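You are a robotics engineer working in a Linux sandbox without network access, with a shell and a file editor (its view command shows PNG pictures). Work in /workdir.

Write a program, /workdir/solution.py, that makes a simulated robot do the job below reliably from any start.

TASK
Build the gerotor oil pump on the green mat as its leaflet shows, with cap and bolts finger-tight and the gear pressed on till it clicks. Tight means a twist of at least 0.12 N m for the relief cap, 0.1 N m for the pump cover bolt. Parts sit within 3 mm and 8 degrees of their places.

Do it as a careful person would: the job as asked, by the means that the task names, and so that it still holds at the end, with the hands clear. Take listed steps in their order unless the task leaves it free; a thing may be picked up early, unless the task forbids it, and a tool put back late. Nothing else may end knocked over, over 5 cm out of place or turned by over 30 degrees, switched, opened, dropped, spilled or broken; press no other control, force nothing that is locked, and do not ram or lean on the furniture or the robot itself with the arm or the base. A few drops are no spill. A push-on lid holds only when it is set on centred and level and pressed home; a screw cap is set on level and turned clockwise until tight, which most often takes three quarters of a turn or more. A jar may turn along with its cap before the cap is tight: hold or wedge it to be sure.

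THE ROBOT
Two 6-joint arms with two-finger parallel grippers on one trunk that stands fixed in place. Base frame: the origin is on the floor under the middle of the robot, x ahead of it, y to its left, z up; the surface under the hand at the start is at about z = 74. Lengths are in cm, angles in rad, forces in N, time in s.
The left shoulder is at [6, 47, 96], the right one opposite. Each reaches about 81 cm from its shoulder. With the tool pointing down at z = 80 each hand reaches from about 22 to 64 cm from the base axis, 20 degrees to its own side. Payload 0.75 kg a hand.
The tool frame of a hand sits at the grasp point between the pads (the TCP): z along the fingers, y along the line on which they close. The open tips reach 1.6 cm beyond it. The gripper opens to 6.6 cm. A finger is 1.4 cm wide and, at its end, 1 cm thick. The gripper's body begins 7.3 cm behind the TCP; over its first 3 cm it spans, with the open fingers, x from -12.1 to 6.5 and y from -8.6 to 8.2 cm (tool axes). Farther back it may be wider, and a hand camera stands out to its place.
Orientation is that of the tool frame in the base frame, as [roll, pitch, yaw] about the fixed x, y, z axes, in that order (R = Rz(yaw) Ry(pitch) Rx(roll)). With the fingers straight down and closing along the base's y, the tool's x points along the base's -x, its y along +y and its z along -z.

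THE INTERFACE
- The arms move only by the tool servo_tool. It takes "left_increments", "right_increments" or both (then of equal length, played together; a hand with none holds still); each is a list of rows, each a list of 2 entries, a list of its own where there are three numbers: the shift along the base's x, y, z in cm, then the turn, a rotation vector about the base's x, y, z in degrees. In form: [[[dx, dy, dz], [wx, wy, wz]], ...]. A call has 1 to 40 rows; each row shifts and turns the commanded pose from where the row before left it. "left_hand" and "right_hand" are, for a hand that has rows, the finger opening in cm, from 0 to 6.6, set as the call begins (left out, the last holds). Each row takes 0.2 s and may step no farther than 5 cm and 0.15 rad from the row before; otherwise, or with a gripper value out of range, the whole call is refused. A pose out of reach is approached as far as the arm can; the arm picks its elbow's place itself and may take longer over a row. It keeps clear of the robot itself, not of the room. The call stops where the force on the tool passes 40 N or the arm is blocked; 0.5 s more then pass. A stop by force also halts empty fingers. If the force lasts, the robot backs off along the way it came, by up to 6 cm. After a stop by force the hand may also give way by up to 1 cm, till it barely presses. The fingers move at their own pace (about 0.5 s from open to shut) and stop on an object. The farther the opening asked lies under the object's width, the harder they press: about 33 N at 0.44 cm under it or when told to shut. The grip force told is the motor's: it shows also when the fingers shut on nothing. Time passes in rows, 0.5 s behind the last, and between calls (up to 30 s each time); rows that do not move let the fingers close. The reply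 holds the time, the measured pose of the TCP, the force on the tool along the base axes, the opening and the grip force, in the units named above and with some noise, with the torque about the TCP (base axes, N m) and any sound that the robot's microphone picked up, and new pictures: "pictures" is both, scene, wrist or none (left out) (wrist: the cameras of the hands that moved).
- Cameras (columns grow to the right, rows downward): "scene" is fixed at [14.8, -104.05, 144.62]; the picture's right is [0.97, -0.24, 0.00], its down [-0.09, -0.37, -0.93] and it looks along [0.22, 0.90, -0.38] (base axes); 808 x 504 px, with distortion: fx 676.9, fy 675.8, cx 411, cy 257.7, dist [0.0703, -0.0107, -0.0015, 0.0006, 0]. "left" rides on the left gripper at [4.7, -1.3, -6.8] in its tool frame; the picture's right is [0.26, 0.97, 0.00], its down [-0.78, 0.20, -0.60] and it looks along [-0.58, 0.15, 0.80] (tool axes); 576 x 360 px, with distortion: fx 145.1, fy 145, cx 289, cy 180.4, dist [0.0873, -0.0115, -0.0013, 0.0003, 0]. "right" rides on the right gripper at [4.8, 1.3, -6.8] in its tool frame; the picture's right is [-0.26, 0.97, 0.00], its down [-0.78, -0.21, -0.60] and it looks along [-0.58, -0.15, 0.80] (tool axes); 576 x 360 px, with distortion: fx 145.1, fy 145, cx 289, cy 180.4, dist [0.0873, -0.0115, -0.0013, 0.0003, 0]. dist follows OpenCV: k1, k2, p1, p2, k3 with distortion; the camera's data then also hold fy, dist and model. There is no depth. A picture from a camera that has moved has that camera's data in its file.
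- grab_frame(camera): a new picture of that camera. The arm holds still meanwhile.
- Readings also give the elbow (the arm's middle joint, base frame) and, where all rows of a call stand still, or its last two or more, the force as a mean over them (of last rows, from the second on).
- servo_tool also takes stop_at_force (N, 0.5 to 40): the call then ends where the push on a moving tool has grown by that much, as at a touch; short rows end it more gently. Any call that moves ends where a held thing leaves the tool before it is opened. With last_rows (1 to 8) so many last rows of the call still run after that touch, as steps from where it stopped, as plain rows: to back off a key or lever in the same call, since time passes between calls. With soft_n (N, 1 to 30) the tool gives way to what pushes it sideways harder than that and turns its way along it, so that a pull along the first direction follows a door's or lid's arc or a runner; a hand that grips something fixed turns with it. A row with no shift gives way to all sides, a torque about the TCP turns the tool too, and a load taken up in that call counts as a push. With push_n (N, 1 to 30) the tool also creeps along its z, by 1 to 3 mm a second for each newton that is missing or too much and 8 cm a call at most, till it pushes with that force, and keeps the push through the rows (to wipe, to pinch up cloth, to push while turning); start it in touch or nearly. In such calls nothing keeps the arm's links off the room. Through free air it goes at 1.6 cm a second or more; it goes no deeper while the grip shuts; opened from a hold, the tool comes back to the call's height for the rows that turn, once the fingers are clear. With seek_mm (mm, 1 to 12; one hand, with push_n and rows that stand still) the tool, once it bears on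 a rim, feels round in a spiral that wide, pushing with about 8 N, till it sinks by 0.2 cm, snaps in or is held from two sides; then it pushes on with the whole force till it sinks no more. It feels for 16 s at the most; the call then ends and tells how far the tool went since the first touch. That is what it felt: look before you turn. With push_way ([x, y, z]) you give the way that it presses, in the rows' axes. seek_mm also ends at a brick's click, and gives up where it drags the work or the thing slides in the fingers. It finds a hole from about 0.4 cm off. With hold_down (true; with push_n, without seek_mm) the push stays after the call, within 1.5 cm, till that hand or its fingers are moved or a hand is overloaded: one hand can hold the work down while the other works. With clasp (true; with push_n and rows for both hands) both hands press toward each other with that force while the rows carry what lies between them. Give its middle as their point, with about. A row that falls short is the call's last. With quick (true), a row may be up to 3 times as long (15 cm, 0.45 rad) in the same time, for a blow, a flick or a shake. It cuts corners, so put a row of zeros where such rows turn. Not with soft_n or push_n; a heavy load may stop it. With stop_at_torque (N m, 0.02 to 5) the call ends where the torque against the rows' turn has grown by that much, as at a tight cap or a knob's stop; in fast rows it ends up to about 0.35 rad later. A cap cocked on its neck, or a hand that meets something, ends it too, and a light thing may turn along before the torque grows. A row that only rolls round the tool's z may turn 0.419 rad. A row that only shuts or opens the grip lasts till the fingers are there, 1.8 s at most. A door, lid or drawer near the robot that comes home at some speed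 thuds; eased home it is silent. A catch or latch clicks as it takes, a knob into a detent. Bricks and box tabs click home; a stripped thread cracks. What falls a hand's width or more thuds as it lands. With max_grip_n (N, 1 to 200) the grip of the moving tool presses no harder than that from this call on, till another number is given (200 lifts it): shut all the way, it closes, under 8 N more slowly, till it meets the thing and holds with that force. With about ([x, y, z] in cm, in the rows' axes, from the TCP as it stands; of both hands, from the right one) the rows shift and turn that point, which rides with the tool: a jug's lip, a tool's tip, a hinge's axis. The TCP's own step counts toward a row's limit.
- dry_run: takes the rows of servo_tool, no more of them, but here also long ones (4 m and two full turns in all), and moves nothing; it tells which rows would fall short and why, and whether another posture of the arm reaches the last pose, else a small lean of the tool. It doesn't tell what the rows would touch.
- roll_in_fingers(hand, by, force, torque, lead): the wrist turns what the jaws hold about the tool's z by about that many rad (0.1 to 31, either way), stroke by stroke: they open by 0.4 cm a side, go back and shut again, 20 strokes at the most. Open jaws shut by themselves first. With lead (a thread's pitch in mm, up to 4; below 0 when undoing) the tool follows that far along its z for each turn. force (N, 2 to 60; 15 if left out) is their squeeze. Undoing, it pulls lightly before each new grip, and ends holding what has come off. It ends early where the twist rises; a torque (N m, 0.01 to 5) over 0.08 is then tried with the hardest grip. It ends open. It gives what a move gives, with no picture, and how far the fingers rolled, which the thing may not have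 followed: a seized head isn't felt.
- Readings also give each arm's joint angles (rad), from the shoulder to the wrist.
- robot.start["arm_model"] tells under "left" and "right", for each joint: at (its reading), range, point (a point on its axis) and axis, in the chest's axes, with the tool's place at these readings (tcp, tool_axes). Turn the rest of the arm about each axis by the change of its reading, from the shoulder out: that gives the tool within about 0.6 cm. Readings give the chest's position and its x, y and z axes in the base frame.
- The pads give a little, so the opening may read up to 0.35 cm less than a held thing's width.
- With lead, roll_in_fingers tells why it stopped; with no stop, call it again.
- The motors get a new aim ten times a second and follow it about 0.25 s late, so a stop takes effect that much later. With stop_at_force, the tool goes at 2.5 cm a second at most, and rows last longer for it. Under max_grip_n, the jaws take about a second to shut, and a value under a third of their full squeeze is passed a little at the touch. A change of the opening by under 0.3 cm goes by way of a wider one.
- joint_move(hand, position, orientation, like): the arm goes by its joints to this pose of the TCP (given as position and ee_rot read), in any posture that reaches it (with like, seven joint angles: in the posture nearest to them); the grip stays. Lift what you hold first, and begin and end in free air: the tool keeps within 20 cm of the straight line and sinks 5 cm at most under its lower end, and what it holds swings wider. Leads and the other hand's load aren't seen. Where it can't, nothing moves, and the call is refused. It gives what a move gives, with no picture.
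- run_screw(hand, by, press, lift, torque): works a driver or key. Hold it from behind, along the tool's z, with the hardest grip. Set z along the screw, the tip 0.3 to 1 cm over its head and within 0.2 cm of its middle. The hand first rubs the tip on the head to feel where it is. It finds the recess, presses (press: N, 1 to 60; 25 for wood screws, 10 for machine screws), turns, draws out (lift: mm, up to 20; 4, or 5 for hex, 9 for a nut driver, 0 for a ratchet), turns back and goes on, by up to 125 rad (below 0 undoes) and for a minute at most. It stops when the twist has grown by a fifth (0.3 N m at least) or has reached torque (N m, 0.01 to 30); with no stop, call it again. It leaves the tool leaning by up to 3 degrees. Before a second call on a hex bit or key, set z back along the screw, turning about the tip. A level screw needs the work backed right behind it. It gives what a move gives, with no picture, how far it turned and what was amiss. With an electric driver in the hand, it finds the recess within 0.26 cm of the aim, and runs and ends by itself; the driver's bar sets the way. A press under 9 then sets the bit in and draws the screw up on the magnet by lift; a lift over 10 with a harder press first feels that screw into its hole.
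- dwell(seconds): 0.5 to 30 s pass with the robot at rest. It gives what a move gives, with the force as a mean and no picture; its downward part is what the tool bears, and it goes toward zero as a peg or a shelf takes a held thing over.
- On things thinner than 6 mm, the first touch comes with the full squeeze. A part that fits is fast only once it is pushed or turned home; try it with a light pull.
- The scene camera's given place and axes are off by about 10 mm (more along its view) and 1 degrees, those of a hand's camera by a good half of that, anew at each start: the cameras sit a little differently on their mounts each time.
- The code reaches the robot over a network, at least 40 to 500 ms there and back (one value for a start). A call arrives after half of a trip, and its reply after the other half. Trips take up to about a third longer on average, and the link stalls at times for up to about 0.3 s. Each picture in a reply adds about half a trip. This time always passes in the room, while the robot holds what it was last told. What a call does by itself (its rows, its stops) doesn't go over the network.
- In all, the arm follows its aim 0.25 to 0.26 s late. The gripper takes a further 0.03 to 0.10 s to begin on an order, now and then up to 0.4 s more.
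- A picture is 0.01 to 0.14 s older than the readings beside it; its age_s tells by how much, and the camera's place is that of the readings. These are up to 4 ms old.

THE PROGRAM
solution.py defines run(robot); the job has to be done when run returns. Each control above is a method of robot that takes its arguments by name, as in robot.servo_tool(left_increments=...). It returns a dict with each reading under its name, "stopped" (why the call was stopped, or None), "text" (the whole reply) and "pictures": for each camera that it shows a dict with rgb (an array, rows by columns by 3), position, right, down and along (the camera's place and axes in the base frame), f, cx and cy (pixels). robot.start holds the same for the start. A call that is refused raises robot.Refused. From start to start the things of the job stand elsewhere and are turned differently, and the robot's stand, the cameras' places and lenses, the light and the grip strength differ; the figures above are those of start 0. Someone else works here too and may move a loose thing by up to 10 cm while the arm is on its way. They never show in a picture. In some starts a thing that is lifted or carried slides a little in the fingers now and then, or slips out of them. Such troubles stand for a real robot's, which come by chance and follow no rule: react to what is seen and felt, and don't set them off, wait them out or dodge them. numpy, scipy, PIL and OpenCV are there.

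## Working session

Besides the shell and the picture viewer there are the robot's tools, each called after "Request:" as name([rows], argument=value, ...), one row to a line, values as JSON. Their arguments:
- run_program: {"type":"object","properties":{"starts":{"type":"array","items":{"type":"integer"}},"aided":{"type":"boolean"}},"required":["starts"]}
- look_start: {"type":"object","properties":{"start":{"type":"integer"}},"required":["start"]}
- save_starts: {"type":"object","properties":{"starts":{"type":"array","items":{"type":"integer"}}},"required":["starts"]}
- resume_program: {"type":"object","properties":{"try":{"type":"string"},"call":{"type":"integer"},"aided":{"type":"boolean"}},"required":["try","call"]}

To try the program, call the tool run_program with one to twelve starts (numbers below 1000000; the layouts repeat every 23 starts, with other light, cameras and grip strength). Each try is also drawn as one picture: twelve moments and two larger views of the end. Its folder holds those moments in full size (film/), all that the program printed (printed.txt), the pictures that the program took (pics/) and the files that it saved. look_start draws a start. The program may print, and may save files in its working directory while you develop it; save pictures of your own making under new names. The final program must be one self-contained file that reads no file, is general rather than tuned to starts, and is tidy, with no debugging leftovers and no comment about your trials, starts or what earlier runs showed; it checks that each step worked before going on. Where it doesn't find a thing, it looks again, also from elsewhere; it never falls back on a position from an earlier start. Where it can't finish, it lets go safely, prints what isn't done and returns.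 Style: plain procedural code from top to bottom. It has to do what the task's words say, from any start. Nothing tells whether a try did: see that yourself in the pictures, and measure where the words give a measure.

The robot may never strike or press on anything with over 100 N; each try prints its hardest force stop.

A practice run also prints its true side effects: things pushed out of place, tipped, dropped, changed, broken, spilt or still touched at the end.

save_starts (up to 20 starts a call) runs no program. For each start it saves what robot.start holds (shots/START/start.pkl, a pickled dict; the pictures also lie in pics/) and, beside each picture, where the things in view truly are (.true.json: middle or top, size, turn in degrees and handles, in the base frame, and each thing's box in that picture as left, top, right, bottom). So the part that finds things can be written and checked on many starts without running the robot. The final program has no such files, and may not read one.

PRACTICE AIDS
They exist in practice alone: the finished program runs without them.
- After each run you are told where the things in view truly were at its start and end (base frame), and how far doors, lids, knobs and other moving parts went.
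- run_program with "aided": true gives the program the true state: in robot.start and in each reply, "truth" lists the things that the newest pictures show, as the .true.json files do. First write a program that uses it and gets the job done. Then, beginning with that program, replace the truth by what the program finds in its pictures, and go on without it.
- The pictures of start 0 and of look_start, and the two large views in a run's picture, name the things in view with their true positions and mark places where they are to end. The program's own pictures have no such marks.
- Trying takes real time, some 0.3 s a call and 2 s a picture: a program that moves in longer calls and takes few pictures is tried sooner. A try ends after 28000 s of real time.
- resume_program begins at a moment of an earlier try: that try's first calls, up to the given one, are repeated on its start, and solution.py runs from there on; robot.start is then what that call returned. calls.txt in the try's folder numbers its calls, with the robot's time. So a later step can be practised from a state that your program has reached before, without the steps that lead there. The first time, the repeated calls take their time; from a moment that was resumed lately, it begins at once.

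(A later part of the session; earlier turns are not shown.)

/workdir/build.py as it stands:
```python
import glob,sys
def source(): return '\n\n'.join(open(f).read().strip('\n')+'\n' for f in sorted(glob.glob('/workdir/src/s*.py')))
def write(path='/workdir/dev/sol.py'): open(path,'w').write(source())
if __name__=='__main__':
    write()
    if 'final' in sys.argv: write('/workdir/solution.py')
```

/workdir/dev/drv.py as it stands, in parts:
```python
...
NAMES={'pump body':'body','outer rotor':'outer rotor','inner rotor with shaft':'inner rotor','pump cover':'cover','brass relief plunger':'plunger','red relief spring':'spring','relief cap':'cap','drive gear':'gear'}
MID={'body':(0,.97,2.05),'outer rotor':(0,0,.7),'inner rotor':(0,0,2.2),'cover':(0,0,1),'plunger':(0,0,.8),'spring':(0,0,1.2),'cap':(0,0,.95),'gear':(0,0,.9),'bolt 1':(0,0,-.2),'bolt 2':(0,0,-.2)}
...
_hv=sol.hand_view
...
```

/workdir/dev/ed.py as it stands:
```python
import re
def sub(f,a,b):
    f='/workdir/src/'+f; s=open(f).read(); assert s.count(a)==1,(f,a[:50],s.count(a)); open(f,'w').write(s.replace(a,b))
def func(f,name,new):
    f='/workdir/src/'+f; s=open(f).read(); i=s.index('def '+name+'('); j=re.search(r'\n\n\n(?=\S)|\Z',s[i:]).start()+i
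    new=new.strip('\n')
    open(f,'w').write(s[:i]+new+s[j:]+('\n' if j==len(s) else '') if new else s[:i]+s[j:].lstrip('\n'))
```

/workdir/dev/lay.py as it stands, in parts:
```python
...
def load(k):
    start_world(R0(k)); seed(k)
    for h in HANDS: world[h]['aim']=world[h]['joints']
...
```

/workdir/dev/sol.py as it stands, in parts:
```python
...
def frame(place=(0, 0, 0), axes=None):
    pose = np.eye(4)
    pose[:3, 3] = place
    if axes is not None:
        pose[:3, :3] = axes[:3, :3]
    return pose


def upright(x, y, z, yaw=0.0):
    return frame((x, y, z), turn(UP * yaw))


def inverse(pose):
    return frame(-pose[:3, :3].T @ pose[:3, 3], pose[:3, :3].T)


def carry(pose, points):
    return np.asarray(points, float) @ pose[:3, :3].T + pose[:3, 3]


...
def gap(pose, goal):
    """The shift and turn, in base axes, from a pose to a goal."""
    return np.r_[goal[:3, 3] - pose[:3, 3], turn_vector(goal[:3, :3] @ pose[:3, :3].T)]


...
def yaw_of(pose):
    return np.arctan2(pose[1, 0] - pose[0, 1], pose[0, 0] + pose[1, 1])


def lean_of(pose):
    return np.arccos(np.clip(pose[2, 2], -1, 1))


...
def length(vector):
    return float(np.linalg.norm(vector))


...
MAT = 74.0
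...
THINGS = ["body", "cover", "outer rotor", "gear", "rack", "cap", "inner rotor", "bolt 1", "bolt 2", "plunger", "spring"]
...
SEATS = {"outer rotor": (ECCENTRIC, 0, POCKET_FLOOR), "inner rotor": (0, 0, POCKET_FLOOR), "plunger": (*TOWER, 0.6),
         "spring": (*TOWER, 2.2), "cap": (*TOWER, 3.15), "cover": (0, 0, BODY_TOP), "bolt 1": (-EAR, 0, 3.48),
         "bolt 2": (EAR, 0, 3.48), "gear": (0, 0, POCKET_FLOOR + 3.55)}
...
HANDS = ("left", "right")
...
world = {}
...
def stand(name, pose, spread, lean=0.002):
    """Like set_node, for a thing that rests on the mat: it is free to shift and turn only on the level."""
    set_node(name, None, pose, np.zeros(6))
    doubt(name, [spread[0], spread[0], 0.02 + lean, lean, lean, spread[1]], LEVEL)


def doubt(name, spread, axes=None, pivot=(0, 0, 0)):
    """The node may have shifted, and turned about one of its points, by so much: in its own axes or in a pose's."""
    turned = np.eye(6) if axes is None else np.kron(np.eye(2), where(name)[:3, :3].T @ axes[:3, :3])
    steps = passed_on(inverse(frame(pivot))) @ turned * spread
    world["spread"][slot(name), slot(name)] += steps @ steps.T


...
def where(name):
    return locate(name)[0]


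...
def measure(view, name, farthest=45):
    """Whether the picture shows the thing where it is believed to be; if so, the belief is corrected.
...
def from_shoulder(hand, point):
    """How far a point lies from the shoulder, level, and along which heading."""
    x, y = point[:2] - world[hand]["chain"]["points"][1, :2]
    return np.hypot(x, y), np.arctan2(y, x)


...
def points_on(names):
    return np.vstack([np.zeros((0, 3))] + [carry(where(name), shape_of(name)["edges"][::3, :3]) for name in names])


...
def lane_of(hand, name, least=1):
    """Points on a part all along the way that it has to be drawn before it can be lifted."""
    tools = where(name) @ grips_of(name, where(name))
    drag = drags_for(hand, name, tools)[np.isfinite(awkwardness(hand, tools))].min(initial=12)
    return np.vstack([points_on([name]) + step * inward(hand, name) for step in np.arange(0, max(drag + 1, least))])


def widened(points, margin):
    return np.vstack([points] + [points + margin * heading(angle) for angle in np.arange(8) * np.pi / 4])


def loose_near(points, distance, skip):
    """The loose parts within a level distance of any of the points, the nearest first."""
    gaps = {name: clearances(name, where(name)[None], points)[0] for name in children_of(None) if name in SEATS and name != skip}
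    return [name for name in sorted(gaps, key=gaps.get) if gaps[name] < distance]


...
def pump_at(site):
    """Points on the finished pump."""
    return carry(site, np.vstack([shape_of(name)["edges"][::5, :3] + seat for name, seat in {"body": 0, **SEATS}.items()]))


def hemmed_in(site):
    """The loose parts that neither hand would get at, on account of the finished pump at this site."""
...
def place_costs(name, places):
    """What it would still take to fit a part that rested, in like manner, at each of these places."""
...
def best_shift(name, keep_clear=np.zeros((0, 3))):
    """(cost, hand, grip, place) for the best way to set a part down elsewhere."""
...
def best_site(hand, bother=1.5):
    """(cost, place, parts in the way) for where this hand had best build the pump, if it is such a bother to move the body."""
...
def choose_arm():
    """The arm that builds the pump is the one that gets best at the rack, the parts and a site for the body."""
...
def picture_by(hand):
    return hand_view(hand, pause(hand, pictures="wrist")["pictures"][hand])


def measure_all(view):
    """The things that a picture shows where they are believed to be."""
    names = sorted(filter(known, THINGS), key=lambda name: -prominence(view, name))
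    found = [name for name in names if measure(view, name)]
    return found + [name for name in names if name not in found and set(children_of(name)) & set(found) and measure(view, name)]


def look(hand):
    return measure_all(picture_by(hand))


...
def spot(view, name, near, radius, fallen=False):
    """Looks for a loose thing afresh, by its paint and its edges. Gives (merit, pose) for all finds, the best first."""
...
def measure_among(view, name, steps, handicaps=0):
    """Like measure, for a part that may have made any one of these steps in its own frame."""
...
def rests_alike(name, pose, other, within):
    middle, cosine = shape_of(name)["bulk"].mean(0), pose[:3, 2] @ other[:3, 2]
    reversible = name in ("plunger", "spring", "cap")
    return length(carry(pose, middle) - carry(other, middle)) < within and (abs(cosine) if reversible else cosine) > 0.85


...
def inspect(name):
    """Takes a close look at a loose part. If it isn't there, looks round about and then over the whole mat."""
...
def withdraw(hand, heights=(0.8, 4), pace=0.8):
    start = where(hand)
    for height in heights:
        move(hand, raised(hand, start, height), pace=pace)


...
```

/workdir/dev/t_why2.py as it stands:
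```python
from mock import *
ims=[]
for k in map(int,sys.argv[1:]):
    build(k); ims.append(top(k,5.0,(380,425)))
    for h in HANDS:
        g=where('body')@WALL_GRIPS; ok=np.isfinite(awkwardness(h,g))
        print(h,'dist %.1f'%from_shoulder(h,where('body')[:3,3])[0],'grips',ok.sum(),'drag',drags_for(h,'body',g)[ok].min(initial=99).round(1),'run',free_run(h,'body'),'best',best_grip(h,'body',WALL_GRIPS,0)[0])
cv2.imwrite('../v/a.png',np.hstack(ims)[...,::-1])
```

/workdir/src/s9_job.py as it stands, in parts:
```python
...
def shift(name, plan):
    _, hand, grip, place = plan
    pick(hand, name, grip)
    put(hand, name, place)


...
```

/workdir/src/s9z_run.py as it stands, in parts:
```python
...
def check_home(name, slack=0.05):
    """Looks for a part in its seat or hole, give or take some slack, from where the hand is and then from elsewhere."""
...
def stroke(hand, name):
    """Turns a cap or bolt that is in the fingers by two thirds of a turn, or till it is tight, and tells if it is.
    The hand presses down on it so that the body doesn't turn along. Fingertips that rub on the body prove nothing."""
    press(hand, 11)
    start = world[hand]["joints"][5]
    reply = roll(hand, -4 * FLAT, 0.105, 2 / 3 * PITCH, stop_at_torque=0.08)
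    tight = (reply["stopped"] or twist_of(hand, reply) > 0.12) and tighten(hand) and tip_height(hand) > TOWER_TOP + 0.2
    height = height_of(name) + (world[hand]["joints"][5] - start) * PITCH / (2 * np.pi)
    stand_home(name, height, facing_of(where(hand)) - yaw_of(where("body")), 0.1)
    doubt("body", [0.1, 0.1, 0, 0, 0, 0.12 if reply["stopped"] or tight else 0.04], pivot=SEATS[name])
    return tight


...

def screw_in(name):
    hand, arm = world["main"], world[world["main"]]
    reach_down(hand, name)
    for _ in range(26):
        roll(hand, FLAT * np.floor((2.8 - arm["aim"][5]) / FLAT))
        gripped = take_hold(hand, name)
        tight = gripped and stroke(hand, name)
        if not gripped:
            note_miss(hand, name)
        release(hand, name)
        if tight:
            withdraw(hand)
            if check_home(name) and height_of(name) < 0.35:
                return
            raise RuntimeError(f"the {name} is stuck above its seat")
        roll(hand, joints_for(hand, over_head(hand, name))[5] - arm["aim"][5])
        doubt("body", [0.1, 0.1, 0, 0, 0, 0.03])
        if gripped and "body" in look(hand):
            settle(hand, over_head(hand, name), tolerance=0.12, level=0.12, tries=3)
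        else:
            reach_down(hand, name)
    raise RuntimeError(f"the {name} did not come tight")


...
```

View /workdir/v/a.png

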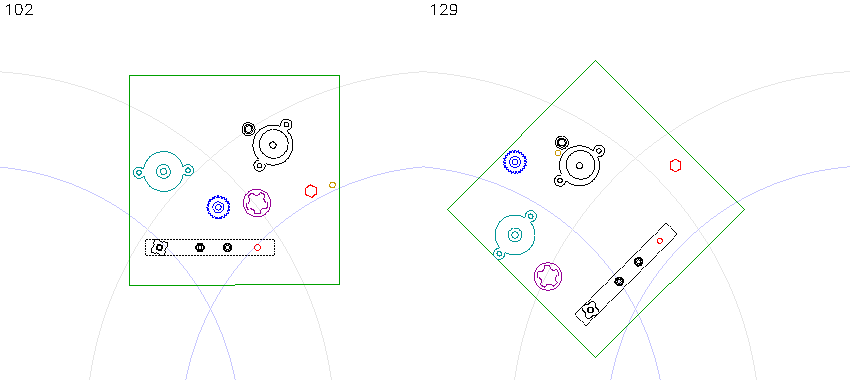

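```bash
cd /workdir/dev; export OMP_NUM_THREADS=1 OPENBLAS_NUM_THREADS=1; python3 - <<'EOF'
from ed import *
func('s9_job.py','clear_away','''
def clear_away(names, keep_clear):
    """Moves one of these parts, the one moved the least so far, clear of the given points. Tells whether any could be."""
    for name in sorted(names, key=world["cleared"].count):
        inspect(name)
        plan = best_shift(name, keep_clear)
        if plan[1]:
            world["cleared"].append(name)
            shift(name, plan)
            return True
    return False
''')
func('s9_job.py','make_room','''
def make_room(name, keep_clear=np.zeros((0, 3))):
    """Moves a neighbour away from a part that can't be brought any nearer."""
    lane = lane_of(min(HANDS, key=lambda hand: from_shoulder(hand, where(name)[:3, 3])[0]), name, 10)
    if not clear_away(loose_near(lane, 8, name), np.vstack([widened(lane[::4], 3), keep_clear])):
        raise RuntimeError(f"there is no way to get at the {name}")
''')
func('s9_job.py','place_body','''
def place_body():
    """Sees to it that the body stands on the mat where the main hand can work on it from straight above."""
    choose_arm()
    bother = 1.5
    for _ in range(9):
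        inspect("body")
        _, site, in_the_way = best_site(world["main"], bother)
        stays, present = length(gap(site, where("body"))) < 0.01, place_costs("body", where("body")[None])
        lane = points_on(["body"]) if stays else lane_of(world["main"], "body")
        if clear_away(in_the_way + loose_near(lane, 1.3, "body"), np.vstack([widened(pump_at(site), 1.5), lane])):
            continue
        plan = None if stays else best_shift("body")
        helps = plan and plan[1] and place_costs("body", plan[3][None]) < max(2, present - 0.4)
        site = plan[3] if helps else where("body") if present < 12 else site
        if clear_away(hemmed_in(site), np.vstack([widened(pump_at(site), 1.5), lane])):
            continue
        if helps:
            shift("body", plan)
            bother += 1
        elif present < 12:
            return
        else:
            make_room("body", widened(pump_at(site), 1.5))
    world["balked"].append(world["main"])
    raise RuntimeError("the body could not be brought within reach")
''')
EOF
python3 ../build.py; MOVE=1 python3 t_why2.py 102 129 | cut -c1-250
```

```text
102 right gea:r14> cap:r0> MOVED body bod:r40[3.1/3.0]> out:r0/-0.0 inn:r33/-0.6 plu:r0/-0.0 spr:r0/-0.0 cap:r0/-0.0 cov:l21> gea:r14> cov:l33> cov:r14/-0.0 bol1:r7/0.0 bol2:r0/0.0 gea:r0/-0.0 7s
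left dist 76.0 grips 0 drag 99.0 run 2.5 best inf
right dist 47.7 grips 109 drag -15.9 run 12.5 best 0.06830003585458083
129 left MOVED body bod:l33[1.1/0.0]> out:l0/0.0 inn:l0/0.0 plu:l14/-0.2 spr:r7> spr:l0/-0.0 cap:r33> cap:l0/-0.0 cov:l0/-0.0 bol1:l0/0.0 bol2:l0/-0.0 gea:l21/0.0 6s
left dist 53.9 grips 110 drag -8.4 run 12.5 best 0.0037492097394820068
right dist 68.7 grips 17 drag 5.1 run 3.0 best 5.7814957619915965
```

```bash
cd /workdir/dev; export OMP_NUM_THREADS=1 OPENBLAS_NUM_THREADS=1; (Q=1 MOVE=1 timeout 900 python3 mock.py 207:345 > /tmp/m1.txt 2>&1 &) ; cat > t_stray.py <<'EOF'
from drv import *
def get(run,k):
    s=pickle.load(open(f'/workdir/runs/{run}/snap{k//40:02d}.pkl','rb'))[k%40]; s['picture']['rgb']=cv2.imdecode(s['picture']['rgb'],1)
    world.clear(); world.update(s['world']); world.setdefault('balked',[]); return s,drv._hv(s['hand'],s['picture'])
import drv
def truth(s,n): return [t for t in s['truth'] or [] if NAMES.get(t['name'])==n]
if __name__=='__main__':
    run,n=sys.argv[1:3]
    for k in map(int,sys.argv[3].split(',')):
        s,v=get(run,k); t=truth(s,n); t0=time.time()
        if world['parent'][n] is not None: stand(n,upright(*where(n)[:2,3],MAT),(1,.2))
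        for o in THINGS:
            if o!=n: measure(v,o)
        b=truth(s,'body'); off=carry(where('body'),MID['body'])-b[0]['centre'] if b else 0
        f=spot(v,n,where('body')[:3,3],14,True)
        print(k,'eye',(where(s['hand'])@world[s['hand']]['mount'])[:3,3].round(),'true',t and (np.array(t[0]['centre'])+off,t[0]['tilt']),[('%.2f'%m,carry(p,MID[n]),round(np.degrees(lean_of(p)))) for i,(m,p) in enumerate(f) if not any(rests_alike(n,p,q,.8) for _,q in f[:i])],'%.1fs'%(time.time()-t0))
EOF
awk '/cap is not seen in its seat/{f=1} f' ../runs/024_start477/out.txt | grep " pic " | head -14 | awk '{printf "%s ",$2}'; echo; awk '/# insert cap/{f=1} f' ../runs/024_start324/out.txt | grep -A1 "^# regain\|^# inspect" | grep " pic " | head -8 | awk '{printf "%s ",$2}'; echo
python3 - <<'EOF'
from t_stray import *
for k in (110,118,111):
    s,v=get('024_start376',k); doubt('body',[.1,.1,0,0,0,.12],pivot=SEATS['cap']); ok=measure(v,'body'); t=truth(s,'body')[0]
    print(k,ok,v['log'],np.degrees(yaw_of(where('body'))).round(1),t['yaw'])
EOF
```

```text
92 93 94 95 96 97 98 99 100 101 102 103 104 105 
85 86 107 108 129 130 155 156 
110 True ['body:0.50/325/1'] 165.5 165.0
118 False ['body:0.31/376/3'] 165.1 153.0
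111 False ['body:0.44/554/1'] 171.9 165.0
```

```bash
cd /workdir/dev; export OMP_NUM_THREADS=1 OPENBLAS_NUM_THREADS=1; python3 - <<'EOF'
from ed import *
sub('s9z_run.py','''    doubt("body", [0.1, 0.1, 0, 0, 0, 0.12 if reply["stopped"] or tight else 0.04], pivot=SEATS[name])
''','')
sub('s9z_run.py','''def screw_in(name):''','''def follow_body(hand, name, most):
    """Measures the body, which may have turned along with a screw by up to some angle. Tells whether it is seen."""
    view, pivot, yaws = picture_by(hand), frame(SEATS[name]), np.arange(0, most, 0.07)
    doubt("body", [0.15, 0.15, 0, 0, 0, 0.04], pivot=SEATS[name])
    steps = [pivot @ upright(0, 0, 0, -yaw) @ inverse(pivot) for yaw in yaws]
    return measure_among(view, "body", steps, yaws / 10) and "body" in measure_all(view)


def screw_in(name):''')
sub('s9z_run.py','''            withdraw(hand)
            if check_home(name) and height''','''            withdraw(hand)
            follow_body(hand, name, 0.6)
            if check_home(name) and height''')
sub('s9z_run.py','''        doubt("body", [0.1, 0.1, 0, 0, 0, 0.03])
        if gripped and "body" in look(hand):''','''        if gripped and (follow_body(hand, name, 0.1) or follow_body(hand, name, 0.6)):''')
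EOF
python3 ../build.py; python3 - <<'EOF'
from t_stray import *
for k in (110,118,111,126,136):
    s,v=get('024_start376',k); sol.picture_by=lambda h:v; t0=time.time(); ok=follow_body(s['hand'],'cap',.6); t=truth(s,'body')[0]
    print(k,ok,[x[5:9] for x in v['log'][:9]],np.degrees(yaw_of(where('body'))).round(1),t['yaw'],'%.1fs'%(time.time()-t0))
EOF
python3 t_stray.py 024_start477 cap 94,96,97,98,99,100,101,102; python3 t_stray.py 024_start324 spring 85,86,107,108,129
```

```text
110 True ['0.42', '0.54', '0.54', '0.54', '0.32', '0.19', '0.20', '0.17', '0.18'] 164.9 165.0 1.1s
118 True ['0.27', '0.34', '0.54', '0.55', '0.55', '0.29', '0.32', '0.19', '0.19'] 153.2 153.0 1.1s
111 True ['0.44', '0.59', '0.60', '0.52', '0.22', '0.16', '0.16', '0.17', '0.15'] 165.2 165.0 1.4s
126 True ['0.35', '0.37', '0.52', '0.53', '0.54', '0.21', '0.18', '0.19', '0.18'] 153.3 153.0 1.3s
136 True ['0.59', '0.59', '0.31', '0.20', '0.14', '0.14', '0.14', '0.15', '0.14'] 153.1 153.0 1.3s
94 eye [ 43. -24.  91.] true (array([ 48.51, -20.78,  77.96]), 91) [('0.89', array([ 49.73, -20.23,  75.08]), 90), ('0.87', array([ 49.72, -20.23,  74.95]), 0), ('0.83', array([ 48.43, -20.81,  77.84]), 90)] 0.5s
96 eye [ 47. -19.  91.] true (array([ 48.55, -20.71,  77.96]), 91) [('0.75', array([ 48.5 , -20.76,  77.84]), 90), ('0.74', array([ 48.73, -21.38,  75.08]), 90)] 0.4s
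97 eye [ 43. -24.  88.] true (array([ 48.55, -20.7 ,  77.96]), 91) [('0.79', array([ 48.48, -20.82,  77.84]), 90), ('0.77', array([ 50.36, -19.8 ,  75.08]), 90), ('0.67', array([ 50.35, -19.76,  74.95]), 0)] 0.5s
98 eye [ 47. -17.  90.] true (array([ 48.54, -20.72,  77.96]), 91) [('0.75', array([ 48.92, -21.78,  75.08]), 90), ('0.71', array([ 48.47, -20.71,  77.84]), 90), ('0.68', array([ 48.65, -20.68,  77.84]), 90)] 0.5s
99 eye [ 52. -27.  93.] true (array([ 48.52, -20.73,  77.96]), 91) [('0.80', array([ 47.76, -19.61,  75.08]), 90), ('0.78', array([ 48.47, -20.74,  77.84]), 90), ('0.74', array([ 47.73, -19.58,  74.95]), 0), ('0.68', array([ 48.24, -20.77,  77.84]), 90), ('0.63', array([ 48.43, -20.72,  77.71]), 0)] 0.7s
100 eye [ 39. -15.  88.] true (array([ 48.51, -20.73,  77.96]), 91) [('0.84', array([ 51.15, -22.2 ,  75.08]), 90), ('0.76', array([ 48.79, -20.95,  77.84]), 90), ('0.75', array([ 51.14, -21.98,  75.08]), 90), ('0.63', array([ 48.75, -20.93,  77.71]), 0)] 0.5s
101 eye [ 40. -26.  99.] true (array([ 48.5 , -20.73,  77.96]), 91) [('0.94', array([ 49.74, -20.21,  75.08]), 90), ('0.93', array([ 49.71, -20.18,  74.95]), 0), ('0.79', array([ 48.54, -20.76,  77.84]), 90), ('0.76', array([ 49.72, -20.18,  75.08]), 90)] 0.6s
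102 eye [ 46. -19.  88.] true (array([ 48.5 , -20.73,  77.96]), 91) [('0.78', array([ 49.34, -21.41,  75.08]), 90), ('0.70', array([ 48.5 , -20.68,  77.84]), 90), ('0.62', array([ 48.48, -20.85,  77.84]), 90)] 0.6s
85 eye [42. 18. 95.] true (array([44.81, 10.32, 78.66]), 87) [('0.85', array([45.43,  8.3 , 74.54]), 90), ('0.78', array([44.95,  9.73, 77.3 ]), 90), ('0.70', array([44.82, 10.19, 78.64]), 90)] 0.8s
86 eye [39.  5. 87.] true (array([44.82, 10.31, 78.66]), 87) [] 0.5s
107 eye [42. 18. 95.] true (array([44.82, 10.31, 78.66]), 86) [('0.77', array([45.5 ,  8.47, 74.54]), 90), ('0.73', array([44.65, 10.3 , 78.64]), 90)] 0.5s
108 eye [39.  5. 87.] true (array([44.83, 10.29, 78.66]), 86) [] 0.5s
129 eye [42. 18. 95.] true (array([44.63, 10.29, 78.66]), 90) [('0.80', array([45.44,  8.27, 74.54]), 90), ('0.78', array([44.97,  9.71, 77.3 ]), 90), ('0.69', array([44.94, 10.2 , 78.64]), 90)] 0.5s
```

```bash
cd /workdir; ls; wc -l src/*.py; cat /tmp/m1.txt | tail -5; cat solution.py; ps aux | grep python | head
```

```text
build.py
dev
old
pics
runs
shots
solution.py
src
start0
tools_show.py
v
    81 src/s1_geom.py
   123 src/s2_shape.py
    92 src/s3_parts.py
   164 src/s4_fit.py
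   220 src/s5_world.py
   203 src/s6_move.py
   364 src/s7_plan.py
   379 src/s8_find.py
   248 src/s9_job.py
   286 src/s9z_run.py
  2160 total
import sys; sys.path.insert(0,'/workdir/dev')
import tracer as T
def run(robot): T.go(robot)
agent     4539  0.0  0.0   7696  3264 ?        S    20:16   0:00 timeout 900 python3 mock.py 207:345
agent     4594  0.0  0.0   4320  2664 ?        S    20:17   0:00 grep python
```

```bash
cd /workdir; cat src/s8_find.py
```

```text
# ---------------------------------------------------------------- finding things

TOP_CELL = 0.2
GREEN, GREY, BRASS, RED = range(4)
PAINTS = {"cap": BRASS, "plunger": BRASS, "bolt": BRASS, "spring": RED}
# The turn in degrees after which a kind looks the same, and how it may lie when it has fallen over: lean and roll.
PERIODS = {"outer rotor": 72, "inner rotor": 90, "cover": 180, "cap": 60, "bolt": 60, "gear": 15, "plunger": 1, "spring": 1}
FALLEN = {"plunger": [(90, 0)], "spring": [(90, 0)], "cap": [(90, 30)], "bolt": [(73, 0), (102, 30)],
          "inner rotor": [(90, 45), (103, 45)]}
SURVEY = [((36, 15, 20), 0.0), ((49, 18, 19), 0.0), ((56, 21, 19), 0.33)]


def picture_by(hand):
    return hand_view(hand, pause(hand, pictures="wrist")["pictures"][hand])


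def measure_all(view):
    """The things that a picture shows where they are believed to be."""
    names = sorted(filter(known, THINGS), key=lambda name: -prominence(view, name))
    found = [name for name in names if measure(view, name)]
    return found + [name for name in names if name not in found and set(children_of(name)) & set(found) and measure(view, name)]


def look(hand):
    return measure_all(picture_by(hand))


def paint_of(name):
    return PAINTS.get(kind_of(name), GREY)


def ramp(value, low, high):
    return np.clip((value - low) / (high - low), 0, 1)


def hues(colours):
    """The logarithms of red over green and of blue over green."""
    return np.log((np.maximum(colours[..., ::2], 0) + 4.0) / (np.maximum(colours[..., 1:2], 0) + 4.0))


def colour_cast(pictures):
    """The hues that grey has in a camera."""
    colours = np.vstack([picture["rgb"][:150:3, ::3].reshape(-1, 3) for picture in pictures])
    found, cast = hues(colours[(colours.min(1) > 60) & (colours.max(1) < 245)]), np.zeros(2)
    for _ in range(5):
        cast = np.median(found[np.linalg.norm(found - cast, axis=1) < 0.2], axis=0)
    return cast


def painted(view):
    """For each pixel, how much it looks like the green mat, grey metal, brass and the red spring."""
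    if "paint" not in view:
        red, blue = (hues(view["tone"]) - world[view["hand"]]["cast"]).transpose(2, 0, 1)
        ruddy = ramp(red + 0.35 * np.minimum(blue, 0), 0.15, 0.35)
        brass = ramp(blue, -0.2, -0.45) * ramp(red, -0.12, -0.02) * (1 - ruddy)
        grey = ramp(red, -0.21, -0.11) * (1 - np.maximum(brass, ruddy))
        view["paint"] = np.float32(np.dstack([ramp(red, -0.12, -0.2) * ramp(blue, 0.06, 0.0), grey, brass, ruddy]))
    return view["paint"]


def disc(size):
    return cv2.getStructuringElement(cv2.MORPH_ELLIPSE, (size, size))


def from_above(view, centre, half):
    """The picture's paints laid out on a level square just over the mat, with the cells that are in clear sight,
    those that show the green mat, and those within its outline."""
    camera = where(view["hand"]) @ inverse(view["back"])
    steps = np.arange(-half, half, TOP_CELL)
    x, y = np.meshgrid(centre[0] + steps, centre[1] + steps)
    grid = np.dstack([x, y, np.full_like(x, MAT + 1)])
    points = carry(inverse(camera), grid)
    pixels = project(view, points)
    seen = in_sight(view, points, pixels) & (np.linalg.norm(points, axis=2) < 14 + 1.1 * (camera[2, 3] - MAT))
    seen = cv2.erode(seen.astype(np.float32), disc(5))
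    paint = sample(painted(view), pixels, cv2.INTER_LINEAR)
    _, patches, sizes, _ = cv2.connectedComponentsWithStats(cv2.erode(np.uint8(paint[..., GREEN] * seen > 0.5), disc(3)))
    green, within = (patches > 0) & (sizes[patches, cv2.CC_STAT_AREA] > 12 / TOP_CELL ** 2), np.zeros_like(seen)
    if green.any():
        cv2.fillConvexPoly(within, cv2.convexHull(cv2.findNonZero(np.uint8(green))), 1)
    return {"grid": grid, "eye": camera[:3, 3], "paint": paint, "seen": seen, "green": green, "within": within}


def cells_of(top, name, pose):
    """The cells of a view from above that a thing covers."""
    rays = carry(pose, shape_of(name)["bulk"]) - top["eye"]
    spots = top["eye"] + rays * np.minimum((MAT + 1 - top["eye"][2]) / np.minimum(rays[:, 2:], -1e-3), 3)
    return np.rint((spots - top["grid"][0, 0])[:, :2] / TOP_CELL).astype(int)


def likeness(top, signed, name, pose, reach=7):
    """How well a thing's silhouette, shifted by some cells, covers its paint and no more; and the pose so shifted.
    The signed cells are 1 on its paint, -1 on any other, and 0 where that can't be told."""
    cells = cells_of(top, name, pose)
    low = cells.min(0) - 6
    mask = np.zeros((cells.max(0) + 7 - low)[::-1], np.float32)
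    mask[cells[:, 1] - low[1], cells[:, 0] - low[0]] = 1
    mask = cv2.morphologyEx(mask, cv2.MORPH_CLOSE, disc(3))
    band = cv2.dilate(mask, disc(9)) - cv2.dilate(mask, disc(3))
    window = cv2.warpAffine(signed, np.c_[np.eye(2), reach - low], (mask.shape[1] + 2 * reach, mask.shape[0] + 2 * reach))
    pattern = (mask / mask.sum() - band / band.sum()) / 2
    agree, told = (cv2.matchTemplate(*pair, cv2.TM_CCORR) for pair in ((window, pattern), (np.abs(window), np.abs(pattern))))
    _, score, _, shift = cv2.minMaxLoc(agree / (0.25 + 0.75 * told))
    return score, frame((*(np.array(shift) - reach) * TOP_CELL, 0)) @ pose


def rests_of(name, fallen):
    """For each way in which a thing may rest on the mat, poses with its middle, or the rack's spring, over the origin."""
    kind, rests = kind_of(name), []
    ways = [(0, 0)] * can_stand(name) + FALLEN.get(kind, []) * fallen
    for lean, roll in np.radians(ways):
        axes = turn((0, lean, 0)) @ turn(UP * roll)
        middle = RACK_HOLES["spring"][:3, 3] if name == "rack" else axes @ shape_of(name)["bulk"].mean(0)
        rest = frame((-middle[0], -middle[1], MAT - (shape_of(name)["edges"][:, :3] @ axes[2]).min()), axes)
        period, step = (360, 15) if lean else (PERIODS.get(kind, 360), 3 if name == "rack" else 9)
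        rests.append([upright(0, 0, 0, yaw) @ rest for yaw in np.radians(np.arange(0, period, step))])
    return rests


def perches(top, point):
    """The points on top of the pump where a part could rest that is seen at this point of a view from above."""
    pump = np.vstack([carry(where(name), shape_of(name)["bulk"]) for name in ["body"] + children_of("body")])
    found = []
    for level in MAT + np.array([BODY_TOP, BODY_TOP + PLATE, NECK_TOP]):
        spot = top["eye"] + (point - top["eye"]) * (top["eye"][2] - level - 0.7) / (top["eye"][2] - point[2])
        if abs(pump[np.linalg.norm(pump[:, :2] - spot[:2], axis=1) < 0.8, 2].max(initial=MAT) - level) < 0.45:
            found.append((*spot[:2], level - MAT))
    return found


def guesses_for(view, name, near, radius, fallen):
    """(likeness, pose) for the patches of a thing's paint that look the most like it, the best first."""
    top = from_above(view, near, radius + 8)
    free = np.ones_like(top["seen"])
    for other in THINGS:
        if known(other) and other not in [name] + children_of(name) and paint_of(other) == paint_of(name):
            cells = np.clip(cells_of(top, other, where(other)), 0, len(free) - 1)
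            free[cells[:, 1], cells[:, 0]] = 0
    margin = 1 if paint_of(name) == GREY else 61 if fallen else 21
    shown = top["seen"] * cv2.erode(free, disc(5)) * cv2.dilate(top["within"], np.ones((margin, margin), np.uint8))
    signed = (2 * top["paint"][..., paint_of(name)] - 1) * shown
    beacon = "spring" if name == "rack" else name
    size = np.ptp(shape_of(beacon)["bulk"][:, :2], axis=0).min() / TOP_CELL
    paint = top["paint"][..., paint_of(beacon)] * shown
    peaks = cv2.GaussianBlur(paint, (0, 0), 0.35 * size) - 0.7 * cv2.GaussianBlur(paint, (0, 0), 0.8 * size)
    likely = (np.linalg.norm(top["grid"][..., :2] - near[:2], axis=2) < radius) & (peaks > 0.06)
    rows, columns = np.nonzero(likely & (peaks == cv2.dilate(peaks, disc(9))))
    guesses, rests = [], rests_of(name, fallen)
    for index in np.argsort(-peaks[rows, columns])[:6]:
        point = top["grid"][rows[index], columns[index]]
        for place in map(frame, [(*point[:2], 0)] + (perches(top, point) if fallen and paint_of(name) != GREY else [])):
            for way in rests:
                guesses += sorted((likeness(top, signed, name, place @ rest) for rest in way), key=lambda guess: -guess[0])[:5]
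    return sorted((guess for guess in guesses if guess[0] > 0.45), key=lambda guess: -guess[0])[:5 + 5 * len(rests)]


def suppose(name, pose):
    """Takes a thing that has just been spotted to be at about this pose."""
    stand(name, pose, (5, 0.2), 0.002 if can_stand(name) else 0.1)
    if name == "rack":
        for part, hole in RACK_HOLES.items():
            set_node(part, "rack", hole, [0.08, 0.08, 0.03, 0.003, 0.003, 0.05])


def paint_share(view, name, pose):
    """How much of a thing's upper part, at a pose in the camera, has the thing's paint."""
    bulk = shape_of(name)["bulk"]
    points = carry(pose, bulk[bulk[:, 2] > bulk[:, 2].max() - 0.3] * (0.7, 0.7, 1))
    pixels = project(view, points)
    return float(np.mean(sample(painted(view), pixels, cv2.INTER_LINEAR)[:, paint_of(name)] * in_sight(view, points, pixels)))


def spot(view, name, near, radius, fallen=False):
    """Looks for a loose thing afresh, by its paint and its edges. Gives (merit, pose) for all finds, the best first."""
    before, finds = {"pose": dict(world["pose"]), "parent": dict(world["parent"]), "spread": world["spread"].copy()}, []
    for like, pose in guesses_for(view, name, near, radius, fallen):
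        suppose(name, pose)
        fit = match(view, name, 3)
        if name == "rack":
            shares = [paint_share(view, part, fit["pose"] @ RACK_HOLES[part]) for part in ("spring", "bolt 1", "bolt 2")]
            like = min(shares[0], np.mean(shares[1:]))
        finds += [(0.4 * like + 0.6 * fit["score"], pose)] * bool(fit["strain"] < 20 and like > 0.33)
    world.update(before)
    return sorted((find for find in finds if find[0] > 0.62), key=lambda find: -find[0])


def adopt(view, name, finds):
    """Believes the first of the finds in a picture, and tells whether there is one."""
    for _, pose in finds[:1]:
        suppose(name, pose)
        measure(view, name, 3)
        measure(view, name, 3)
    return bool(finds)


def measure_among(view, name, steps, handicaps=0):
    """Like measure, for a part that may have made any one of these steps in its own frame."""
    scores = []
    for step in steps:
        displace(name, step)
        scores.append(match(view, name)["score"])
        displace(name, inverse(step))
    step = steps[np.argmax(np.subtract(scores, handicaps))]
    displace(name, step)
    if measure(view, name):
        return True
    displace(name, inverse(step))
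    return False


def measure_turned(view, name):
    """Like measure, for a part that may have turned about its axis by any amount."""
    period = np.radians(PERIODS[kind_of(name)])
    count = int(period * shape_of(name)["bounds"][1, 0] / 0.5) + 1
    doubt(name, [0, 0, 0, 0, 0, 0.1])
    return measure_among(view, name, [upright(0, 0, 0, yaw) for yaw in wrap(np.arange(count) * period / count, period)])


def dense_span(values):
    counts, steps = np.histogram(values, np.arange(values.min(), values.max() + 1, 0.5))
    return steps[np.flatnonzero(counts > 0.1 * counts.max())[[0, -1]]] + (0, 0.5)


def outline_mat(greens):
    """Takes the green mat's outline from the points seen on it, and fences off the leaflet behind it and the next mat."""
    pose, rack = upright(0, 0, MAT, yaw_of(where("rack"))), where("rack")[:3, 3]
    low, high = np.transpose([dense_span(values) for values in carry(inverse(pose), greens).T[:2]])
    pose, half = pose @ frame((*(low + high) / 2, 0)), (high - low) / 2
    back = -np.sign(carry(inverse(pose), rack)[1])
    profile = [(0.7, z) for z in range(9)] + [(1.3 + 0.725 * z, 8 + z) for z in range(27)]
    leaflet = [(x, back * (half[1] + y), z) for x in np.arange(-40, 40, 1.5) for y, z in profile]
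    profile = [(5, z) for z in range(8)] + [(x, 8.2) for x in np.arange(5, 25, 1.5)]
    other_kit = [(half[0] + x, y, z) for y in np.arange(-half[1], half[1], 1.5) for x, z in profile]
    world["mat"], world["walls"] = (pose, half), carry(pose, leaflet + other_kit)


def survey_poses(hand, aside=0.0):
    sign = side_of(hand)
    return [tool_pose((x, sign * y, MAT + z), sign * (aside - 0.15), tilt) for (x, y, z), tilt in SURVEY]


def green_points(view):
    top = from_above(view, where(view["hand"])[:3, 3], 34)
    return top["eye"] + (top["grid"][top["green"]][::7] - top["eye"]) * (1 + 1 / (top["eye"][2] - MAT - 1))


def review(views):
    """Goes through the pictures again, starting from the best guess so far, as the filter errs after large corrections."""
    joints = {hand: world[hand]["joints"] for hand in HANDS}
    for hand in HANDS:
        doubt_arm(hand)
    for name in children_of(None):
        suppose(name, upright(*where(name)[:2, 3], MAT, yaw_of(where(name))))
    for view in views:
        world[view["hand"]]["joints"] = view["joints"]
        set_node(view["hand"] + " play", view["hand"] + " joints", np.eye(4), PLAY)
        view["things"] = [name for name in view["things"] if measure(view, name, 5)]
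        view["green"] = green_points(view) if view["things"] else np.zeros((0, 3))
    for hand in HANDS:
        world[hand]["joints"] = joints[hand]
        set_node(hand + " play", hand + " joints", np.eye(4), PLAY)


def take_stock(view):
    """The things that a picture shows, known ones and new ones."""
    things = measure_all(view)
    if things or not any(known(name) and prominence(view, name) > 2 for name in THINGS):
        for name in THINGS:
            if not known(name) and name not in RACK_HOLES and (paint_of(name) == GREY or known("rack")):
                things += [name] * adopt(view, name, spot(view, name, where(view["hand"])[:3, 3], 30))
    return things


def survey():
    """Both hands calibrate their cameras and look over the mat until the whole kit is known."""
    views = []
    for hand in HANDS:
        restate(hand, world[hand]["joints"])
    for aside in (0.0, -0.6, 0.5):
        for hand in HANDS[::1 if world["working"] == "left" else -1]:
            call_on(hand)
            poses, pictures = survey_poses(hand, aside), [world["robot"].start["pictures"][hand]]
            if not aside:
                for pose in poses[::-1]:
                    move(hand, pose, opening=WIDE)
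                    pictures.append(pause(hand, pictures="wrist")["pictures"][hand])
                world[hand]["mount"] = find_mount(pictures, world[hand]["mount"], world[hand]["opening"])[0]
                world[hand]["cast"] = colour_cast(pictures)
            for pose in poses:
                move(hand, pose)
                views.append(picture_by(hand))
                views[-1]["things"] = take_stock(views[-1])
                review(views)
        if all(map(known, THINGS)) and all(sum(view["hand"] == hand for view in views if view["things"]) > 1 for hand in HANDS):
            return outline_mat(np.vstack([view["green"] for view in views]))
    raise RuntimeError("not found: " + (", ".join(name for name in THINGS if not known(name)) or "the kit, by one hand"))


def sights_from(eyes, point):
    """The directions from a point to any number of eyes."""
    rays = np.reshape(eyes, (-1, 3)) - point
    return rays / np.linalg.norm(rays, axis=1, keepdims=True)


def view_over(hand, point, distance, eyes):
    """(cost, pose) for a hand to have a point in clear sight from this far, from another side than earlier eyes."""
    turns = np.array([0, -0.4, 0.4, -0.8, 0.8, -1.3, 1.3, -1.8, 1.8])
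    sight = frame(TIP - (4.75 - 0.26 * distance, 0, 0.97 * distance - 6.75))
    tools = np.array([tool_pose(point, facing, tilt) @ sight for facing in from_shoulder(hand, point)[1] + turns for tilt in TILTS])
    alike = sights_from((tools @ world[hand]["mount"])[:, :3, 3], point) @ sights_from(eyes, point).T
    costs = np.repeat(0.5 * np.abs(turns), len(TILTS)) + 6 * ramp(alike, 0.85, 1).sum(1)
    cost, index = best_of(hand, tools, costs, gripper_boxes(WIDE) + (-0.7, 0.7), obstacles())
    return cost, None if index is None else tools[index]


def view_of(point, distance, eyes=None):
    """A picture of a point, by the main hand unless that is free and the other gets there much better; or None.
    The camera's place is added to the earlier eyes."""
    main, eyes = world["main"], [] if eyes is None else eyes
    views = [(*view_over(hand, point, distance, eyes), hand) for hand in ([main] if children_of(main) else HANDS)]
    _, pose, hand = min(views, key=lambda view: view[0] + 2.5 * (view[2] != world["working"]))
    if pose is None:
        return None
    call_on(hand)
    travel(hand, pose, None if children_of(hand) else WIDE)
    eyes.append((where(hand) @ world[hand]["mount"])[:3, 3])
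    return picture_by(hand)


def top_of(name):
    return np.r_[where(name)[:2, 3], points_on([name] + children_of(name))[:, 2].max()]


def look_for(name, point, distance, eyes):
    """A picture of a point from this far, and the finds of a loose part round about it."""
    view = view_of(point, distance, eyes)
    if view is None:
        return None, []
    for other in THINGS:
        if other not in [name] + children_of(name):
            measure(view, other)
    return view, spot(view, name, point, max(12, distance), True)


def rests_alike(name, pose, other, within):
    middle, cosine = shape_of(name)["bulk"].mean(0), pose[:3, 2] @ other[:3, 2]
    reversible = name in ("plunger", "spring", "cap")
    return length(carry(pose, middle) - carry(other, middle)) < within and (abs(cosine) if reversible else cosine) > 0.85


def confirm(name, expected):
    """Tells whether close looks show a loose part in an expected pose, or else alike in two pictures from different sides."""
    eyes, earlier = [], []
    for distance in (12, 14, 17, 14):
        view, finds = look_for(name, top_of(name), distance, eyes)
        agreed = [(merit + other_merit, pose) for merit, pose in finds for other_merit, other in earlier
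                  if rests_alike(name, pose, other, 0.8)]
        agreed += [find for find in finds for pose in expected if rests_alike(name, find[1], pose, 1.5)]
        if adopt(view, name, sorted(agreed, key=lambda find: -find[0])):
            return True
        earlier += finds
        if not adopt(view, name, finds) and not earlier and len(eyes) > 1:
            break
    return False


def inspect(name):
    """Takes a close look at a loose part. If it isn't there, looks round about and then over the whole mat."""
    mat, half = world["mat"]
    sweep = [carry(mat, (x * half[0], y * half[1], 0)) for x, y in ((0.5, 0.5), (0.5, -0.5), (-0.5, -0.5), (-0.5, 0.5))]
    points, eyes = [np.r_[where(name)[:2, 3], MAT]] * 3 + sweep, []
    found = confirm(name, [where(name)] * (name not in world["astray"]))
    while not found:
        world["astray"].add(name)
        if not points:
            raise RuntimeError(f"the {name} was not found")
        view, finds = look_for(name, points.pop(0), 25, eyes)
        found = adopt(view, name, finds) and confirm(name, [])
    world["astray"].discard(name)
```

```bash
cd /workdir; cat dev/t_stray.py; cat dev/tracer.py
```

```text
from drv import *
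def get(run,k):
    s=pickle.load(open(f'/workdir/runs/{run}/snap{k//40:02d}.pkl','rb'))[k%40]; s['picture']['rgb']=cv2.imdecode(s['picture']['rgb'],1)
    world.clear(); world.update(s['world']); world.setdefault('balked',[]); return s,drv._hv(s['hand'],s['picture'])
import drv
def truth(s,n): return [t for t in s['truth'] or [] if NAMES.get(t['name'])==n]
if __name__=='__main__':
    run,n=sys.argv[1:3]
    for k in map(int,sys.argv[3].split(',')):
        s,v=get(run,k); t=truth(s,n); t0=time.time()
        if world['parent'][n] is not None: stand(n,upright(*where(n)[:2,3],MAT),(1,.2))
        for o in THINGS:
            if o!=n: measure(v,o)
        b=truth(s,'body'); off=carry(where('body'),MID['body'])-b[0]['centre'] if b else 0
        f=spot(v,n,where('body')[:3,3],14,True)
        print(k,'eye',(where(s['hand'])@world[s['hand']]['mount'])[:3,3].round(),'true',t and (np.array(t[0]['centre'])+off,t[0]['tilt']),[('%.2f'%m,carry(p,MID[n]),round(np.degrees(lean_of(p)))) for i,(m,p) in enumerate(f) if not any(rests_alike(n,p,q,.8) for _,q in f[:i])],'%.1fs'%(time.time()-t0))
"""wraps the main steps of sol with logging"""
from drv import *
import drv, functools
def short(a):
    if isinstance(a,str): return a
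    if isinstance(a,np.ndarray) and a.shape==(4,4): return f'{a[:3,3].round(1)}t{np.degrees(min(tilt_of(a),lean_of(a))):.0f}'
    if isinstance(a,float): return f'{a:.2f}'
    return ''
def wrapf(name,after=None,before=True):
    f=getattr(sol,name)
    def g(*a,**k):
        flush()
        if before: print(f"# {name}",*[short(x) for x in a],f"@{D['calls']}")
        r=f(*a,**k); flush()
        if after: after(r,*a)
        return r
    setattr(sol,name,g)
def st(h,t=''):
    r=D['last']; print('  ',t,'tip',carry(where(h),TIP),'Fz',r[h+'_force'][2],'p %.1f'%pressure(h),'tw %.3f lag %.0f'%(twist_of(h,r),-1000*slack_of(h)[5]),'w',r[h+'_gripper_width'])
def inhand(n): P=world['pose'][n]; print('   in hand',n,P[:3,3],'axis',P[:3,2],'w',world[world['parent'][n]]['opening']); tr(n)
def install():
    wrapf('survey',lambda r:[tr(n) for n in ('body','cover','inner rotor')]); wrapf('choose_arm',lambda r:print('   main',world['main']))
    wrapf('fit'); wrapf('inspect',lambda r,n:tr(n)); wrapf('pick',lambda r,h,n,g:inhand(n)); wrapf('put',lambda r,h,n,p:tr(n)); wrapf('insert',lambda r,n:tr(n,'body'))
    wrapf('check_hold',lambda r,v,n:(r or print('   not seen in hand',n),inhand(n)),False); wrapf('lower',lambda r,h,g,*a:print('   lowered %.2f'%r,'miss',miss_of(h,g,*a[:1])[:2],'p %.1f'%pressure(h)),False)
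    wrapf('check_home',lambda r,n,*a:(print('   seated',r,world['pose'][n][:3,3],'lean %.0f yaw %.0f'%(np.degrees(lean_of(world['pose'][n])),np.degrees(yaw_of(world['pose'][n])))),tr(n,'body')))
    wrapf('screw_in',lambda r,n:tr(n,'body')); wrapf('press_on',lambda r,n:tr(n,'body')); wrapf('back_off'); wrapf('set_down'); wrapf('note_miss'); wrapf('regain',lambda r,n:(print('   regained',n,world['parent'][n],where(n)[:3,3]),tr(n,'body'))); wrapf('true_up',lambda r,n:tr(n,'body'))
    wrapf('take_hold',lambda r,h,n:(st(h,'hold %s z %.2f'%(r,world['pose'][n][2,3])),tr(n,'body')),False); wrapf('tighten',lambda r,h:print('   tight',r))
    wrapf('roll',lambda r,h,a,p=1,*x:st(h,'stroke' if p>.05 else 'creep %.0f'%(1000*world[h]['joints'][5])) if p<.2 else None,False)
    wrapf('spot',lambda r,v,n,*a:print('   spot',n,*['%.2f%s'%(m,short(p)) for i,(m,p) in enumerate(r) if not any(rests_alike(n,p,q,.8) for _,q in r[:i])]) if r or 'mat' in world else None,False)
    _p=print
    def trouble(*a):
        flush(); _p(*a,f"@{D['calls']}")
        if 'slipped' in str(a[-1]): _p('    lost at',carry(where(world['working']),TIP),'body',where('body')[:2,3],'t',D['last']['time'])
        if a[0]=='Trouble:': _p('    at',' < '.join(f.name for f in traceback.extract_tb(sys.exc_info()[2])[::-1] if f.name not in('g','persist')))
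    sol.print=trouble
def go(robot):
    begin(robot); install()
    try: sol.run(Spy(robot))
    except Exception: traceback.print_exc(file=sys.stdout)
    finally: end()
```

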